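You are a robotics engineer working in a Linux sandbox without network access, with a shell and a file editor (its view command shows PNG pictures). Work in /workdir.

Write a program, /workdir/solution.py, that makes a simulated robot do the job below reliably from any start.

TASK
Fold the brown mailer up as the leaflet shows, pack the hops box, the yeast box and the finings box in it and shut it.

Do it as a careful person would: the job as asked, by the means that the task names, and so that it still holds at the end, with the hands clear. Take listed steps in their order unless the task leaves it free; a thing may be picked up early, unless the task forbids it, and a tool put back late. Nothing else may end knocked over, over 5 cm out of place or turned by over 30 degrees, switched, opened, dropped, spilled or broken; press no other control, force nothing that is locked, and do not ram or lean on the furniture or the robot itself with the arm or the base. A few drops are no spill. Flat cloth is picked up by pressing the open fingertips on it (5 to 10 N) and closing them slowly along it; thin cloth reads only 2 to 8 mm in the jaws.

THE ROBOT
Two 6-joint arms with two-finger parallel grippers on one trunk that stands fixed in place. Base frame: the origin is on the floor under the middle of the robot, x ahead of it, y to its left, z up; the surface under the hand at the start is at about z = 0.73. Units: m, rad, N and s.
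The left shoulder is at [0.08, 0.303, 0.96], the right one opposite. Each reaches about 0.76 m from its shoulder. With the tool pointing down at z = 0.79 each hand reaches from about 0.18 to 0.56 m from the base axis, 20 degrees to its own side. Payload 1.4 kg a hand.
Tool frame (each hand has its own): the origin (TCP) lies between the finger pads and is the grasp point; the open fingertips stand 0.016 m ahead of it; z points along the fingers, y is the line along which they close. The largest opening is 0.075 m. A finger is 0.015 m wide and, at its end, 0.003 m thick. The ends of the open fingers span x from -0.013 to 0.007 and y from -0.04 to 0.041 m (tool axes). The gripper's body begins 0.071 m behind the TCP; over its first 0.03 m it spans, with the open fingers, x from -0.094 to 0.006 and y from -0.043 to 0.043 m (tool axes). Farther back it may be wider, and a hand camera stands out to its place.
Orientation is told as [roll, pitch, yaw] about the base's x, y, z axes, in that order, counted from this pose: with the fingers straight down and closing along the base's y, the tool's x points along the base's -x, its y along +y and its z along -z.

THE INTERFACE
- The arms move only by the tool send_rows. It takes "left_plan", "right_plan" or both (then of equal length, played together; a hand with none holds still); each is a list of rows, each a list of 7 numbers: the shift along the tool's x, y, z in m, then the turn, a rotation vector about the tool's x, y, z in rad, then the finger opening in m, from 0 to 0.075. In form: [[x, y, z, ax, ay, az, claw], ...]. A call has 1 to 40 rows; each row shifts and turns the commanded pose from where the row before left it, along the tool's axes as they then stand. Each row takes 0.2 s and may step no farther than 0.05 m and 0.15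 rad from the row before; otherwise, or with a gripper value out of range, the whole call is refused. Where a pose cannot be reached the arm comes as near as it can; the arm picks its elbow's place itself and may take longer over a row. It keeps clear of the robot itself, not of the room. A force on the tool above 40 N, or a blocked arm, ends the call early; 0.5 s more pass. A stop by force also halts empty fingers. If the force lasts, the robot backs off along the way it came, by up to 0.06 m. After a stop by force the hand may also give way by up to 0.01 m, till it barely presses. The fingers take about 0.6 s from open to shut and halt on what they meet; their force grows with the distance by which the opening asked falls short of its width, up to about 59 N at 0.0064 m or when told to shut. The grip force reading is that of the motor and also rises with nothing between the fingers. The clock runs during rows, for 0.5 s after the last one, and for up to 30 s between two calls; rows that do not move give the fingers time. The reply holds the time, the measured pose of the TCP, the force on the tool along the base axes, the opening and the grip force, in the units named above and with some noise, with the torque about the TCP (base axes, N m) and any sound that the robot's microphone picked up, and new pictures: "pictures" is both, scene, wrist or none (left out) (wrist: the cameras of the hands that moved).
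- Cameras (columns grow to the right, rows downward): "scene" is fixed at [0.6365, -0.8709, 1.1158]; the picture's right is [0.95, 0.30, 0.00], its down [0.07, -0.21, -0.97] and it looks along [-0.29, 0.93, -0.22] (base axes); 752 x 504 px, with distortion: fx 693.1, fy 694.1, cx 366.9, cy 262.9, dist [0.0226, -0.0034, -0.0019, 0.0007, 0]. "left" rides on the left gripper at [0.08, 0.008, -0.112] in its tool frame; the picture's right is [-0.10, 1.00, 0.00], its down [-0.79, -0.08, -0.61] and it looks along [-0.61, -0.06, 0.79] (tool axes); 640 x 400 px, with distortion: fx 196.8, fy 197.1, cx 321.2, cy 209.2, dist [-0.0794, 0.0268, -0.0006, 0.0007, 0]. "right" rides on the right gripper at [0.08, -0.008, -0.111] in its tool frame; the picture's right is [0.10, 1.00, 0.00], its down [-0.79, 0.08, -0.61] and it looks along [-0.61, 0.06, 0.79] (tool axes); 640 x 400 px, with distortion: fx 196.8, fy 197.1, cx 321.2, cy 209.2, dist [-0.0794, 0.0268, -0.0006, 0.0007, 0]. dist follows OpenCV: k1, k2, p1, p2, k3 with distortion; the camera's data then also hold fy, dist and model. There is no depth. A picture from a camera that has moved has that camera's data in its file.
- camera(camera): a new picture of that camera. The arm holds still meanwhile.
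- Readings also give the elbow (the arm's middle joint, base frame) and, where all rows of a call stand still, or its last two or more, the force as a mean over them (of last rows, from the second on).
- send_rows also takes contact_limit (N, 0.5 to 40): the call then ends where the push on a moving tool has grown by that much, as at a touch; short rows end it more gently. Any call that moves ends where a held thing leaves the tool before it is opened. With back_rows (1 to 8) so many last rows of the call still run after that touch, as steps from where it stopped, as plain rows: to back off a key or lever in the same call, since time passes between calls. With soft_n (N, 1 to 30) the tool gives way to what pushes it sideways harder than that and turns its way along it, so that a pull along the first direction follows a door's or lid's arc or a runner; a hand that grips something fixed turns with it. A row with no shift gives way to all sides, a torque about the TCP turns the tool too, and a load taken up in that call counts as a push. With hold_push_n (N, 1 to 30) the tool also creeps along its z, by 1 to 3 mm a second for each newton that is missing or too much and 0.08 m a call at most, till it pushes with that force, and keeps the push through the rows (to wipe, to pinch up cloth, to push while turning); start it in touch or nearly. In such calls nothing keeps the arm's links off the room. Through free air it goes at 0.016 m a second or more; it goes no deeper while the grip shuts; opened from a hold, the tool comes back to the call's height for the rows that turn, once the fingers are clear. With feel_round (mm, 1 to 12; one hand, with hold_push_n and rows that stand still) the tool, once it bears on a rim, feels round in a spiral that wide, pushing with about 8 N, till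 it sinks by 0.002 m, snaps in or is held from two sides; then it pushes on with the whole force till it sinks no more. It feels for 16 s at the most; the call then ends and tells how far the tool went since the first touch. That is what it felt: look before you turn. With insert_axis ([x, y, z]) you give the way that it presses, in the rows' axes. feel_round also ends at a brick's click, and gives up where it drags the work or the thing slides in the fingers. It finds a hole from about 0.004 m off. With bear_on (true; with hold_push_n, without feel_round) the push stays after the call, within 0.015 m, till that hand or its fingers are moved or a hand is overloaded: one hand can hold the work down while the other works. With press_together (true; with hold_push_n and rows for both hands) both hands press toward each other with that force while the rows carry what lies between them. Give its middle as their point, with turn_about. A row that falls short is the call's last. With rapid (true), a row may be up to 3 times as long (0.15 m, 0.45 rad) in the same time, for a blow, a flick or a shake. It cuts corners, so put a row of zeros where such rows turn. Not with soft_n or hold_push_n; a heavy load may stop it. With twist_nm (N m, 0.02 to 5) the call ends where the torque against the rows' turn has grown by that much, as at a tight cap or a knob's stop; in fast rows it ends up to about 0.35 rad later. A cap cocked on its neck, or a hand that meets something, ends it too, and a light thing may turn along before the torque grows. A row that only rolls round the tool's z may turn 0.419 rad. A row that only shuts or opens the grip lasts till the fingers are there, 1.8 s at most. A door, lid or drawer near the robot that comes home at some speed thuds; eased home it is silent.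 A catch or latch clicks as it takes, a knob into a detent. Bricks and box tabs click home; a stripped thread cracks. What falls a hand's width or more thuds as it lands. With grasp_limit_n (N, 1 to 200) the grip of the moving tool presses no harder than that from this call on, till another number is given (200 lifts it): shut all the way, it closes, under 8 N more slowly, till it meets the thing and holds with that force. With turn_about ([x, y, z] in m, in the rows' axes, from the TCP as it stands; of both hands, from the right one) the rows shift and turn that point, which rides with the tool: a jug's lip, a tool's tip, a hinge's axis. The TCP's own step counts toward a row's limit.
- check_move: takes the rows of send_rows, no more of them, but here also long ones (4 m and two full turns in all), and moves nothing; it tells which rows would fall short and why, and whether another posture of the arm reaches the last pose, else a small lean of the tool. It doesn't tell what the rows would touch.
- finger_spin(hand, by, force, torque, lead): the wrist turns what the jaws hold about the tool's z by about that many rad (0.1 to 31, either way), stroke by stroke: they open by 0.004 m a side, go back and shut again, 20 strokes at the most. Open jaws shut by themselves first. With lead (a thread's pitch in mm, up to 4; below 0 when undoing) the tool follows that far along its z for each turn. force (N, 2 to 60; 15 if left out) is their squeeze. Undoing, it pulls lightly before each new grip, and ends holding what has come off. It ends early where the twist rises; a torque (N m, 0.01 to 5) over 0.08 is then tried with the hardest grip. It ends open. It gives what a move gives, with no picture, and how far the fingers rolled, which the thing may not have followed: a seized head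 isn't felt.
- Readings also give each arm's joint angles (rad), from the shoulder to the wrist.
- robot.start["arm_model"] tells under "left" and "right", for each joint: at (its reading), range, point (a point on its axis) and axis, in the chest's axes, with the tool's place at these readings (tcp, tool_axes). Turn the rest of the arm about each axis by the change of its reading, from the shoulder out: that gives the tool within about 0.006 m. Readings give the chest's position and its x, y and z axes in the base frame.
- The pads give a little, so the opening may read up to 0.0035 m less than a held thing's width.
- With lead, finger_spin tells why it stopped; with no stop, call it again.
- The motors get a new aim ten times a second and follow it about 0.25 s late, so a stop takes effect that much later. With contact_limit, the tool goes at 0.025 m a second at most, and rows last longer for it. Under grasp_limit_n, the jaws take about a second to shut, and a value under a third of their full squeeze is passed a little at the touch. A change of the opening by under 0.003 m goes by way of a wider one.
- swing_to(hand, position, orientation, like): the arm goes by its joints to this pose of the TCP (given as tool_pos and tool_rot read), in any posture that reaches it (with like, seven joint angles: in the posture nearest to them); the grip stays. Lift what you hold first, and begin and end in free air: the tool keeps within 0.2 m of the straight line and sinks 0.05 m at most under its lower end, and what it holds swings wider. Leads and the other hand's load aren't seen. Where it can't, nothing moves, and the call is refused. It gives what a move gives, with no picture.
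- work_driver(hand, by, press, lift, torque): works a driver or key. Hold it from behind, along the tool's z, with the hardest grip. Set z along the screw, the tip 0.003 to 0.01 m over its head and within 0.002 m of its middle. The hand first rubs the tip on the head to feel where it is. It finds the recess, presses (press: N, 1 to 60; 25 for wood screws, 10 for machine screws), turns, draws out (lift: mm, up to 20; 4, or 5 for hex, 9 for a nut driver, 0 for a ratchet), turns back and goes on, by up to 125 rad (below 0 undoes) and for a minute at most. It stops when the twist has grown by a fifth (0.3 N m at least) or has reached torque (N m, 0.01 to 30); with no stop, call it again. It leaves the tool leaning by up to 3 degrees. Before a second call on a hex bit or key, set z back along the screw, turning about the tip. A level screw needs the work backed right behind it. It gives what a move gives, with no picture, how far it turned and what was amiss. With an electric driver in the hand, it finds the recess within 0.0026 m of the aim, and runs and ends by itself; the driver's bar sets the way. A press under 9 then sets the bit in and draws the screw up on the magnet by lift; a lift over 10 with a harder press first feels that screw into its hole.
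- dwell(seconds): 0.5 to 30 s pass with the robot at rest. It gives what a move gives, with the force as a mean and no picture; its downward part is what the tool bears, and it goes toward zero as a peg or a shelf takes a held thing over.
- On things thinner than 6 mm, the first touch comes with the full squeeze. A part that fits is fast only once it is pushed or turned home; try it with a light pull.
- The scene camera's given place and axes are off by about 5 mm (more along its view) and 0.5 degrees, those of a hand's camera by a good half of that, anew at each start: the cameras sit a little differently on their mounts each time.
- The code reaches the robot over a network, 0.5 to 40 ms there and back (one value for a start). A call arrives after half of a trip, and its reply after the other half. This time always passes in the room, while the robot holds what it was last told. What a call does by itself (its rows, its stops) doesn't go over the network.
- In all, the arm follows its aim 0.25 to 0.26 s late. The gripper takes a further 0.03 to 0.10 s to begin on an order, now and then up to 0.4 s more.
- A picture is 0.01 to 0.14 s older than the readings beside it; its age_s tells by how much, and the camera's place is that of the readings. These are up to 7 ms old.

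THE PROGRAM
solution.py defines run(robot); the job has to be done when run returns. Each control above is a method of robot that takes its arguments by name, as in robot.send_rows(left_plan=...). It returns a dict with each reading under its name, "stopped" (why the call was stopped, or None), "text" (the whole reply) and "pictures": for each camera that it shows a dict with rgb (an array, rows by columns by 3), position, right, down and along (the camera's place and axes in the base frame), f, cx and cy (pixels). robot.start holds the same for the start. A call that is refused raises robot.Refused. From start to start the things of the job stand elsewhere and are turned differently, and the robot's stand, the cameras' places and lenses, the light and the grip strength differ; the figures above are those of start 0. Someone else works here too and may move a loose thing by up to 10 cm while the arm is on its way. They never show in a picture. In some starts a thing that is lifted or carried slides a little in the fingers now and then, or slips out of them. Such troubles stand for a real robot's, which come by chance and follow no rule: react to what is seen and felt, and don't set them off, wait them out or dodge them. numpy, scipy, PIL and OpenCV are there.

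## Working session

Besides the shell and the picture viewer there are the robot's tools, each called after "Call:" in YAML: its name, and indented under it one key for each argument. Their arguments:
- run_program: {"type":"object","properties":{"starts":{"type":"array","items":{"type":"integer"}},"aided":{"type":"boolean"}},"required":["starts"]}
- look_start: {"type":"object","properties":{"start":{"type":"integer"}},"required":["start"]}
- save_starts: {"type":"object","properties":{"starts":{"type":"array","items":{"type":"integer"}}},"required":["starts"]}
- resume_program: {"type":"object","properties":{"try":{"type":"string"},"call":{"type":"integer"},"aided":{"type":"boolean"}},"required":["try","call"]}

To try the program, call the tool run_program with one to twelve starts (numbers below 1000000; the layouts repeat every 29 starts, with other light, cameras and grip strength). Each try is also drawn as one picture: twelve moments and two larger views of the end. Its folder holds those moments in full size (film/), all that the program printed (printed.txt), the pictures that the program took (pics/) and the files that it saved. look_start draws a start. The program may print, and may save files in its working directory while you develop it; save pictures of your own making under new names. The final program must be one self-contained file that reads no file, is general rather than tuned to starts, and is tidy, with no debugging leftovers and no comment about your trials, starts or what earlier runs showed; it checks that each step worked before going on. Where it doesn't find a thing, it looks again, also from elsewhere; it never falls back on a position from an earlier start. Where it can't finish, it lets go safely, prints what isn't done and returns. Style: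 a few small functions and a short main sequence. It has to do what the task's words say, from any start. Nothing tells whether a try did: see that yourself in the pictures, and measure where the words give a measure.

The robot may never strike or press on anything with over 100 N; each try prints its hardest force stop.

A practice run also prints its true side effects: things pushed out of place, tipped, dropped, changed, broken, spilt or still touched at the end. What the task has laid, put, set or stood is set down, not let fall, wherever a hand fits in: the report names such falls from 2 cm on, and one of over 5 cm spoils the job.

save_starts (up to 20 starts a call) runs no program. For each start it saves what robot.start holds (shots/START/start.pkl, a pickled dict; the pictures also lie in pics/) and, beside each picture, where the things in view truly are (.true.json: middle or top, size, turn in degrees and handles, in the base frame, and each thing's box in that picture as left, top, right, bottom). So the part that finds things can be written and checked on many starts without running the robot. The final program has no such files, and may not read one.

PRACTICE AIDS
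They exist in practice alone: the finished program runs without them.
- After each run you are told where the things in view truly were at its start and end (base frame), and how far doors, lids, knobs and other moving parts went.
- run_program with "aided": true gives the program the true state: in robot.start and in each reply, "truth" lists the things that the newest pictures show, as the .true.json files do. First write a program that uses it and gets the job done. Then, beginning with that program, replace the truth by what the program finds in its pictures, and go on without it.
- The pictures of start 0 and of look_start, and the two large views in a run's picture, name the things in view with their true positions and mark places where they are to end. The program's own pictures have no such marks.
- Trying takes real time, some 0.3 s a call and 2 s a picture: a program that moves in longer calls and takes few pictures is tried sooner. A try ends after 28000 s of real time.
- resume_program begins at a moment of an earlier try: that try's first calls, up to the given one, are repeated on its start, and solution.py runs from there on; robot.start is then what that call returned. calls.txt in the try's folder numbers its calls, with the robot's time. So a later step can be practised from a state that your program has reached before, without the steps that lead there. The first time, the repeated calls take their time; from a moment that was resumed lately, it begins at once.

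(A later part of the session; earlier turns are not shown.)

```bash
cd /workdir && ls && wc -l src/*.py dev/*.py
```

```text
__pycache__
cache
dev
mk
pics
runs
shots
solution.py
src
start0
v
   274 src/a_core.py
   205 src/b_card.py
    21 src/c_survey.py
    55 src/d_moves.py
   195 src/e_fold.py
    64 src/z_dev.py
     9 dev/an1.py
    39 dev/an2.py
    37 dev/an3.py
     9 dev/an4.py
    17 dev/an5.py
    26 dev/an6.py
     4 dev/an7.py
    30 dev/common.py
    19 dev/e1.py
    19 dev/e2.py
    26 dev/e3.py
    15 dev/e4.py
     7 dev/e5.py
    24 dev/e6.py
    17 dev/e7.py
    19 dev/e8.py
    12 dev/ed.py
    61 dev/fit0.py
    16 dev/geo.py
    16 dev/kin.py
    88 dev/lib0.py
     7 dev/load.py
    14 dev/pics.py
     2 dev/shot.py
   153 dev/sim.py
    17 dev/t1.py
    17 dev/t2.py
    23 dev/t3.py
    25 dev/t4.py
    14 dev/x1.py
    11 dev/x10.py
     8 dev/x11.py
    21 dev/x2.py
    34 dev/x3.py
    26 dev/x4.py
    21 dev/x5.py
    13 dev/x6.py
     9 dev/x7.py
    29 dev/x8.py
    19 dev/x9.py
  1787 total
```

```bash
cd /workdir && cat src/a_core.py
```

```text
"""Fold the brown mailer, pack the three boxes in it and shut it.

Lengths are in mm and angles in degrees, except for joints (rad). The mailer's own axes are
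u (toward the lid), v (to the left) and z (up from the table), from the middle of its base.
A side is +1 for left and -1 for right; most moves are written for the left and mirrored.
"""
import cv2
import numpy as np
from scipy.ndimage import map_coordinates
from scipy.optimize import least_squares
from scipy.spatial.transform import Rotation

LEFT, RIGHT = SIDES = (1, -1)
SIDE_NAME = {LEFT: "left", RIGHT: "right"}
TABLE_HEIGHT = 730.0


class Trouble(Exception):
    """A step that could not be brought to its end."""


# ---------------------------------------------------------------- geometry

def frame(origin=(0, 0, 0), axes=np.eye(3)):
    matrix = np.eye(4)
    matrix[:3, :3], matrix[:3, 3] = axes, origin
    return matrix


def turned(vector):
    return cv2.Rodrigues(np.asarray(vector, float))[0]


def nudge(six):
    """The frame of a shift (first three numbers) and a rotation vector (last three)."""
    return frame(six[:3], turned(six[3:]))


def on_table(x, y, yaw):
    return frame((x, y, 0), turned((0, 0, np.radians(yaw))))


def carry(matrix, points):
    return np.asarray(points, float) @ matrix[:3, :3].T + matrix[:3, 3]


def difference(start, end):
    """Shift and rotation vector that lead from one frame to another, in the axes of the first."""
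    step = np.linalg.inv(start) @ end
    return np.r_[step[:3, 3], Rotation.from_matrix(step[:3, :3]).as_rotvec()]


def cos(degrees):
    return np.cos(np.radians(degrees))


def sin(degrees):
    return np.sin(np.radians(degrees))


def blend(key, table):
    """The values of a table, interpolated between its keys."""
    return [np.interp(key, list(table), column) for column in zip(*table.values())]


def in_mm(position):
    """A position as the robot tells it, in mm and counted from the table top."""
    return np.asarray(position, float) * 1000 - (0, 0, TABLE_HEIGHT)


# ---------------------------------------------------------------- arms

FINGERS_DOWN = np.diag([-1.0, 1.0, -1.0])
TIP_TO_TCP = frame((0, 0, -16))
WRIST_TO_TIP = np.array([44, 0, 182.5])
JOINT_LOW = np.array([-2.583, -1.536, 0.45, -1.536, 0.035, -2.059])
JOINT_HIGH = np.array([3.019, 2.059, 3.054, 1.536, 3.107, 2.059])
STIFFNESS = np.array([300, 300, 300, 20, 20, 10]) * 1000
FRICTION_LAG = np.array([0.5, 3, 1.5, 8, 7.5, 11]) / 1000
# Errors of an arm: joint offsets, place of its foot, place of its camera, sag and backlash.
TRIM_USUAL = np.r_[np.zeros(18), 4, 2, 8, 4, 2, 2, -1.3, -1, 0, -2.2, -2.1, -3.5] / 1000
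TRIM_SPREAD = np.r_[0.02, 0.015, 0.015, [0.04] * 3, 12, 8, 6, 0.006, 0.006, 1e-4, [3] * 3, [0.006] * 3,
                    [0.008] * 4, [0.002] * 2, [0.001] * 6]


def hand_axes(yaw, lean, pitch):
    """Yaw turns the jaws, lean tilts the pads, and pitch swings the fingers in the pads' plane."""
    return Rotation.from_euler("ZXY", (yaw, lean, pitch), degrees=True).as_matrix() @ FINGERS_DOWN


def hand_frame(stop):
    """The fingertips' frame at a stop: x, y, z, yaw, lean, pitch, opening and the push (N) along x, y, z."""
    return frame(stop[:3], hand_axes(*stop[3:6]))


def opened(stop, opening):
    return np.r_[stop[:6], opening, stop[7:]]


def at_height(stop, z):
    """The same stop at another height, in free air."""
    return np.r_[stop[:2], z, stop[3:7], 0, 0, 0]


class Arm:
    """Kinematics of one arm, with the errors of its readings."""

    def __init__(self, side, reply):
        self.side, self.name = side, SIDE_NAME[side]
        self.foot = frame((60, 300 * side, 960 - TABLE_HEIGHT))
        self.trim = TRIM_USUAL.copy()
        self.drive = np.zeros(6)
        self.read(reply)
        self.restart(self.opening)

    def forward(self, q):
        """The fingertips' frame at these joint angles, seen from the arm's foot."""
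        links = (((0, 0, 0), (0, 0, -self.side * q[0])), ((20, 0, 0), (0, q[1], 0)),
                 ((0, 0, 264), (0, q[2], 0)), ((-60, 0, 245), (0, q[3], 0)),
                 ((0, 0, 74), (self.side * (np.pi / 2 - q[4]), 0, 0)), ((0, 0, 0), (0, 0, -self.side * q[5])))
        place, axes = np.zeros(3), np.eye(3)
        for offset, rotation in links:
            place, axes = place + axes @ offset, axes @ turned(rotation)
        return frame(place + axes @ WRIST_TO_TIP, axes)

    def inverse(self, tip):
        """The joint angles for a fingertip frame that is given from the arm's foot."""
        wrist, fingers, up = carry(tip, -WRIST_TO_TIP), tip[:3, 2], np.array([0, 0, 1.0])
        heading = np.arctan2(wrist[1], wrist[0])
        out = np.array([np.cos(heading), np.sin(heading), 0])
        sideways = np.arcsin(np.clip(fingers @ np.cross(up, out), -1, 1))
        dip = np.arctan2(fingers @ out, fingers[2]) % (2 * np.pi)
        reach, height = wrist @ out - 20 - 74 * np.sin(dip), wrist[2] - 74 * np.cos(dip)
        upper, fore, kink = 264, np.hypot(60, 245), np.arctan2(60, 245)
        bend = np.arccos(np.clip((reach ** 2 + height ** 2 - upper ** 2 - fore ** 2) / (2 * upper * fore), -1, 1))
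        shoulder = np.arctan2(reach, height) - np.arctan2(fore * np.sin(bend), upper + fore * np.cos(bend))
        unrolled = out * np.cos(dip) - up * np.sin(dip)
        roll = np.arctan2(np.cross(unrolled, tip[:3, 0]) @ fingers, unrolled @ tip[:3, 0])
        return np.array([-self.side * heading, shoulder, bend + kink, dip - shoulder - bend - kink,
                         np.pi / 2 + self.side * sideways, -self.side * roll])

    @staticmethod
    def joint_errors(q, drive, trim):
        dip = q[1] + q[2] + q[3]
        load = np.array([np.sin(q[1]), np.sin(q[1] + q[2]), np.sin(dip), -np.cos(q[4]) * np.cos(dip)])
        sag = trim[18:22] * load + np.r_[0, 0, trim[22:24]] * np.tanh(25 * load)
        return trim[:6] + np.r_[0, sag, 0] + trim[24:] * drive

    def true_tip(self, q, drive, trim):
        return self.foot @ nudge(trim[6:12]) @ self.forward(q + self.joint_errors(q, drive, trim))

    def joints_for(self, stop):
        """The joint readings at which the fingertips truly are at a stop."""
        q = self.inverse(np.linalg.inv(self.foot @ nudge(self.trim[6:12])) @ hand_frame(stop))
        return q - self.joint_errors(q, self.drive, self.trim)

    def give(self, q, push):
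        """How far the soft joints give when the fingertips push with this force."""
        if not push.any():
            return 0
        levers = np.array([self.forward(q + step)[:3, 3] for step in np.eye(6) / 1000]) - self.forward(q)[:3, 3]
        return levers * 1000 @ push / STIFFNESS

    def room(self, stop):
        """How far (rad) the joints stay from their limits at a stop."""
        q = self.joints_for(stop)
        return min((q - JOINT_LOW).min(), (JOINT_HIGH - q).min())

    def read(self, reply):
        axes = Rotation.from_euler("xyz", reply[self.name + "_tool_rot"]).as_matrix() @ FINGERS_DOWN
        self.told = frame(in_mm(reply[self.name + "_tool_pos"]), axes) @ np.linalg.inv(TIP_TO_TCP)
        self.q = self.inverse(np.linalg.inv(self.foot) @ self.told)
        self.opening = reply[self.name + "_gripper_width"] * 1000

    @property
    def tip(self):
        return self.true_tip(self.q, self.drive, self.trim)

    def restart(self, opening):
        """Count the next rows from where the arm stands."""
        angles = Rotation.from_matrix(self.tip[:3, :3] @ FINGERS_DOWN).as_euler("ZXY", degrees=True)
        self.stop = np.r_[self.tip[:3, 3], angles, opening, 0, 0, 0]
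        self.aim, self.sent = self.q, self.told @ TIP_TO_TCP

    def row(self, stop):
        """The row that leads on to a stop, aimed ahead by what the push and the joints' friction take."""
        q = self.joints_for(stop)
        self.drive = np.clip(self.drive + (q - self.aim) / 0.004, -1, 1)
        target = self.foot @ self.forward(q + FRICTION_LAG * self.drive + self.give(q, stop[7:])) @ TIP_TO_TCP
        step = difference(self.sent, target)
        self.stop, self.aim, self.sent = stop, q, target
        return np.r_[step[:3] / 1000, step[3:], np.clip(stop[6], 0, 75) / 1000].tolist()


class Picture:
    """A picture, with the camera's place as well as it is known."""

    def __init__(self, data, arm=None):
        self.rgb, self.arm = np.asarray(data["rgb"]), arm
        self.lens = np.array([[data["f"], 0, data["cx"]], [0, data.get("fy", data["f"]), data["cy"]], [0, 0, 1.0]])
        self.distortion = np.array(data.get("dist", np.zeros(5)), float)
        self.mount = frame(in_mm(data["position"]), np.array([data["right"], data["down"], data["along"]]).T)
        self.logs = np.log(cv2.GaussianBlur(self.rgb.astype(np.float32), (0, 0), 0.7) + 6)
        if arm:
            self.mount = np.linalg.inv(arm.told) @ self.mount
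            self.q, self.drive, self.opening = arm.q, arm.drive, arm.opening

    def camera(self, trim=None):
        if not self.arm:
            return self.mount
        trim = self.arm.trim if trim is None else trim
        return self.arm.true_tip(self.q, self.drive, trim) @ self.mount @ nudge(trim[12:18])

    def project(self, camera, points):
        seen = (points - camera[:3, 3]) @ camera[:3, :3]
        depth = np.maximum(seen[..., 2], 1.0)
        x, y = seen[..., 0] / depth, seen[..., 1] / depth
        k1, k2, p1, p2, k3 = self.distortion
        r = np.minimum(x * x + y * y, 6.0)
        gain = 1 + r * (k1 + r * (k2 + r * k3))
        x, y = x * gain + 2 * p1 * x * y + p2 * (r + 2 * x * x), y * gain + p1 * (r + 2 * y * y) + 2 * p2 * x * y
        return np.stack([x, y], -1) * np.diag(self.lens)[:2] + self.lens[:2, 2]

    def shows(self, pixels, border=4):
        return ((pixels > border) & (pixels < np.array(self.rgb.shape[1::-1]) - 1 - border)).all(-1)


class Rig:
    """Both arms and the cameras."""

    def __init__(self, robot):
        self.robot, self.reply = robot, robot.start
        self.arms = {side: Arm(side, robot.start) for side in SIDES}

    def take(self, reply):
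        self.reply = reply
        for arm in self.arms.values():
            arm.read(reply)

    def pictures(self):
        arms = {arm.name: arm for arm in self.arms.values()}
        return [Picture(data, arms.get(name)) for name, data in self.reply["pictures"].items()]

    def move(self, ways, speed=200, pictures="none", **options):
        """Lead each hand through its stops (ways: side -> stops), in step. False if that was cut short."""
        plans = {side: [] for side in ways}
        for stops in zip(*ways.values()):
            legs = [(side, self.arms[side].stop, np.asarray(stop, float)) for side, stop in zip(ways, stops)]
            count = int(max(max(np.linalg.norm((b - a)[:3]) / (0.2 * speed), np.abs(b - a)[3:6].sum() / 7)
                            + np.abs(b - a)[7:] @ (0.3, 0.3, 0.1)
                            for _, a, b in legs)) + 1
            for side, a, b in legs:
                for k in range(1, count + 1):
                    plans[side].append(self.arms[side].row(opened(a + (b - a) * k / count, b[6])))
        total = len(next(iter(plans.values())))
        for first in range(0, total, 40):
            rows = {SIDE_NAME[side] + "_plan": plan[first:first + 40] for side, plan in plans.items()}
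            self.take(self.robot.send_rows(pictures=pictures if first + 40 >= total else "none", **rows, **options))
            if self.reply["stopped"] or "out of reach" in self.reply["text"]:
                for side in ways:
                    self.arms[side].restart(self.arms[side].stop[6])
                return False
        return True

    def swing(self, side, stop):
        """Go to a stop in free air by the joints; this also fixes the pose that rows count from."""
        arm = self.arms[side]
        arm.row(opened(stop, arm.stop[6]))
        position = (arm.sent[:3, 3] + (0, 0, TABLE_HEIGHT)) / 1000
        angles = Rotation.from_matrix(arm.sent[:3, :3] @ FINGERS_DOWN).as_euler("xyz")
        self.take(self.robot.swing_to(hand=arm.name, position=position.tolist(), orientation=angles.tolist()))

    def wait(self, seconds):
        self.take(self.robot.dwell(seconds=seconds))
```

```bash
cd /workdir && cat src/b_card.py
```

```text
# ---------------------------------------------------------------- the mailer

def both_halves(half):
    return half + [(u, -v) for u, v in half[::-1]]


def cut_panels():
    """Each panel of the blank: its parent, a point of its crease, the way it extends, its outline."""
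    panels = {
        "base": (None, (0, 0), (1, 0), both_halves([(61.4, 98.3), (-61.4, 98.3)])),
        "front": ("base", (-61.4, 0), (-1, 0), both_halves([(-61.4, 95), (-130.3, 95)])),
        "back": ("base", (61.4, 0), (1, 0), both_halves([(61.4, 95), (130.4, 95)])),
        "lid": ("back", (130.4, 0), (1, 0), both_halves([(130.4, 87), (250.1, 87)])),
        "tuck": ("lid", (250.1, 0), (1, 0), both_halves([(250.1, 83), (292, 82), (302, 79), (309, 72), (312, 62)]))}
    ear = [(64.5, 95), (64.5, 150), (68, 153.5), (113, 153.5), (126.5, 131), (129.5, 95)]
    inner = [(58, 174.3), (55.5, 242), (44, 242), (43, 245.5), (22, 245.5), (21, 242)]
    wing = [(134, 87), (137, 106), (146, 120), (162, 135), (182, 148), (222, 148), (243, 87)]
    for side in SIDES:
        for name, parent, crease, outline in (
                ("front ear", "front", 95, [(-u, v) for u, v in ear]),
                ("back ear", "back", 95, ear),
                ("outer", "base", 98.3, [(62, 98.3), (62, 167.3), (-62, 167.3), (-62, 98.3)]),
                ("top", ("outer", side), 167.3, [(58, 167.3), (58, 174.3), (-58, 174.3), (-58, 167.3)]),
                ("inner", ("top", side), 174.3, inner + [(-u, v) for u, v in inner[::-1]]),
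                ("wing", "lid", 87, wing)):
            panels[name, side] = parent, (0, crease * side), (0, side), [(u, v * side) for u, v in outline]
    return panels


def rim_of(outline, spacing=5):
    """Points along an outline and the outward direction at each."""
    corners = np.array(outline, float)
    sense = np.sign(cv2.contourArea(corners.astype(np.float32), oriented=True))
    points, normals = [], []
    for a, b in zip(corners, np.roll(corners, -1, 0)):
        length = np.linalg.norm(b - a)
        count = int(length / spacing) if length > 7.5 else 0
        for k in range(count):
            points.append((*(a + (b - a) * (k + 0.5) / count), 1.5))
            normals.append(np.array([b[1] - a[1], a[0] - b[0], 0]) * sense / length)
    return np.array(points), np.array(normals)


PANELS = cut_panels()
RIMS = {name: rim_of(panel[3]) for name, panel in PANELS.items()}
HULLS = {name: rim_of(cv2.convexHull(np.float32(panel[3]))[:, 0], 7.5) for name, panel in PANELS.items()}
HULLS = {name: np.unique(np.c_[n, (p * n).sum(1)].round(4), axis=0) for name, (p, n) in HULLS.items()}


class Mailer:
    """Where the mailer lies (x, y, yaw) and how far each crease is folded."""

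    def __init__(self, place, folds=None):
        self.place = np.array(place, float)
        self.folds = dict(folds or dict.fromkeys(PANELS, 0.0))

    def frames(self):
        """For each panel, the frame that takes it from the flat blank to where it is."""
        frames = {None: on_table(*self.place)}
        for name, (parent, crease, way, _) in PANELS.items():
            axes = turned(np.radians(self.folds[name]) * np.array([way[1], -way[0], 0]))
            pivot = np.array([*crease, 1.5])
            frames[name] = frames[parent] @ frame(pivot - axes @ pivot, axes)
        del frames[None]
        return frames

    def rims(self):
        """Points on the panels' rims, with the outward direction and the face's normal at each."""
        parts = [(carry(matrix, RIMS[name][0]), RIMS[name][1] @ matrix[:3, :3].T,
                  np.tile(matrix[:3, 2], (len(RIMS[name][0]), 1))) for name, matrix in self.frames().items()]
        return [np.concatenate(column) for column in zip(*parts)]

    def hit(self, eye, points):
        """Whether the ray from the eye through each point meets card."""
        met = np.zeros(len(points), bool)
        for name, matrix in self.frames().items():
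            start, rays = carry(np.linalg.inv(matrix), eye), (points - eye) @ matrix[:3, :3]
            reach = (1.5 - start[2]) / (rays[:, 2] + 1e-9)
            spots = start + rays * reach[:, None]
            met |= (reach > 0) & (spots @ HULLS[name][:, :3].T < HULLS[name][:, 3] + 0.5).all(1)
        return met

    def stop(self, side, u, v, z, yaw=0, lean=0, pitch=0, opening=0, finger=0, push=(0, 0, 0)):
        """A stop for a hand, given for the left side in the mailer's axes and mirrored for the right.

        With finger +1 or -1 the place is that of the pad on the hand's +y or -y side."""
        middle = np.array([u, v, z]) - hand_axes(yaw, lean, pitch)[:, 1] * finger * opening / 2
        place = carry(on_table(*self.place), middle * (1, side, 1))
        force = on_table(*self.place)[:3, :3] @ np.multiply(push, (1, side, 1))
        return np.r_[place, self.place[2] + yaw * side, lean * side, pitch, opening, force]


# ---------------------------------------------------------------- seeing the card

class Edges:
    """The mailer's outline against the table, sought in a picture near where it is expected."""

    def __init__(self, picture, camera, mailer, search):
        points, outward, faces = mailer.rims()
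        eye = camera[:3, 3]
        along = np.cross(outward, faces)
        beyond = np.cross(along, points - eye)
        beyond *= (np.sign((beyond * outward).sum(1)) / np.linalg.norm(beyond, axis=1))[:, None]
        offsets = faces * 1.5 * np.sign((faces * beyond).sum(1))[:, None]
        points = points + offsets
        pixels = picture.project(camera, points)
        chosen = np.flatnonzero(picture.shows(pixels))
        scale = np.linalg.norm(points - eye, axis=1)[:, None] / picture.lens[0, 0]
        for margin in (1, 4):
            chosen = chosen[~mailer.hit(eye, (points + beyond * margin * scale)[chosen])]
        points, pixels = points[chosen], pixels[chosen]
        across = (picture.project(camera, points + along[chosen]) - pixels)[:, ::-1] * (1, -1)
        sense = np.sign(((picture.project(camera, points + beyond[chosen]) - pixels) * across).sum(1))
        across *= (sense / (np.linalg.norm(across, axis=1) + 1e-9))[:, None]
        shift, found = self.seek(picture, pixels, across, search)
        self.picture, self.expected, self.index = picture, chosen, chosen[found]
        self.offsets, self.across = offsets[self.index], across[found]
        self.pixels = (pixels + shift[:, None] * across)[found]

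    @staticmethod
    def seek(picture, pixels, across, search):
        """Along each line, the sharpest step from the darker, redder card to the table."""
        steps = np.arange(-search - 4, search + 4.01, 0.5)
        spots = pixels[:, None] + steps[None, :, None] * across[:, None]
        red, green, blue = (map_coordinates(picture.logs[..., k], [spots[..., 1], spots[..., 0]], order=1,
                                            mode="nearest") for k in range(3))
        warmth, redness = red - blue, red - green
        likely = (warmth[:, 16:] > 0.2) & (warmth[:, :-16] > 0.25) & (redness[:, :-16] - redness[:, 16:] > 0.03)
        slope = green[:, 10:-6] - green[:, 6:-10]
        rows, best = np.arange(len(pixels)), np.where(likely, slope, 0)[:, 1:-1].argmax(1) + 1
        before, peak, after = slope[rows, best - 1], slope[rows, best], slope[rows, best + 1]
        fine = np.clip(0.25 * (before - after) / (before - 2 * peak + after - 1e-9), -0.25, 0.25)
        return steps[8:-8][best] + fine, likely[rows, best] & (peak > 0.06)

    def misses(self, camera, points):
        """How far (pixels) the rim points are from the edges that were found."""
        pixels = self.picture.project(camera, points[self.index] + self.offsets)
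        return ((pixels - self.pixels) * self.across).sum(1)


def robust_fit(misses, values, usual, spread, noise, outlier=1, rounds=4):
    """Values that make the misses small, heeding outliers little, and their covariance."""
    for _ in range(rounds):
        now = misses(values)
        slopes = np.array([(misses(values + step) - now) / step.sum() for step in np.diag(spread * 1e-3)]).T
        weights = 1 / (noise ** 2 + (now / outlier) ** 2)
        covariance = np.linalg.inv(slopes.T @ (slopes * weights[:, None]) + np.diag(spread ** -2.0))
        values = values - covariance @ (slopes.T @ (weights * now) + (values - usual) / spread ** 2)
    return values, covariance


def place_camera(picture, mailer):
    """Where the camera truly is, going by the flat blank: its frame, the covariance, the edges that agree."""
    camera, points, error = picture.camera(), mailer.rims()[0], np.zeros(6)
    for search in (24, 16, 10, 6, 4, 3):
        edges = Edges(picture, camera @ nudge(error), mailer, search)
        spread = np.r_[[12] * 3, [0.05] * 3] * (0.45 if search > 6 else 1)
        error, covariance = robust_fit(lambda x: edges.misses(camera @ nudge(x), points), error, 0, spread,
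                                       max(0.5, search / 6), rounds=6)
    camera = camera @ nudge(error)
    return camera, covariance, int((np.abs(edges.misses(camera, points)) < 1).sum())


def finger_marks(picture):
    """Points on the fingertips, in the hand's frame, with the pixels at which they show."""
    for finger in (1, -1):
        mark = np.array([7.2, finger * (picture.opening / 2 + 1.1), -3])
        x, y = np.round(picture.project(picture.mount, mark)).astype(int) - 14
        crop = cv2.resize(picture.rgb[y:y + 28, x:x + 28].max(2).astype(np.float32), None, fx=5, fy=5,
                          interpolation=cv2.INTER_CUBIC)
        dark, light = np.percentile(crop[-20:], 8), np.median(crop[:50])
        mask = crop < (dark + light) / 2
        top = np.argmax(mask.sum(1) >= 6)
        if light > 2 * dark and 5 < top < 120 and 6 <= mask[top + 6].sum() < 40:
            yield mark, np.array([x, y]) + (np.array([np.flatnonzero(mask[top + 6]).mean(), top]) - 2) / 5


def calibrate(rig, mailer, sightings):
    """Fit both arms' errors and the blank's place to pictures of the flat blank.

    A sighting is a picture, the camera's frame in the mailer's axes and that frame's covariance."""
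    arms, size = list(rig.arms.values()), len(TRIM_USUAL)
    slack = np.diag(np.r_[[0.4] * 3, [0.0015] * 3] ** 2)
    weights = [np.linalg.cholesky(np.linalg.inv(4 * covariance + slack)).T for _, _, covariance in sightings]
    marks = [(picture, *mark) for picture, _, _ in sightings if picture.opening > 70 for mark in finger_marks(picture)]

    def misses(values):
        trims = {arm: TRIM_USUAL + TRIM_SPREAD * values[k * size:(k + 1) * size] for k, arm in enumerate(arms)}
        blank = on_table(*(mailer.place + values[-3:]))
        views = [weight @ difference(blank @ camera, picture.camera(trims[picture.arm]))
                 for (picture, camera, _), weight in zip(sightings, weights)]
        tips = [(picture.project(picture.mount @ nudge(trims[picture.arm][12:18]), mark) - pixel) / 0.5
                for picture, mark, pixel in marks]
        return np.concatenate(views + tips)

    values = np.concatenate([(arm.trim - TRIM_USUAL) / TRIM_SPREAD for arm in arms] + [np.zeros(3)])
    for outlier in (30, 6, 3, 2.5):
        values, _ = robust_fit(misses, values, 0, np.r_[np.ones(2 * size), 50, 50, 10], 1, outlier, rounds=1)
    for k, arm in enumerate(arms):
        arm.trim = TRIM_USUAL + TRIM_SPREAD * values[k * size:(k + 1) * size]
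    quality = np.median(np.abs(misses(values)))
    mailer.place += values[-3:]
    return quality
```

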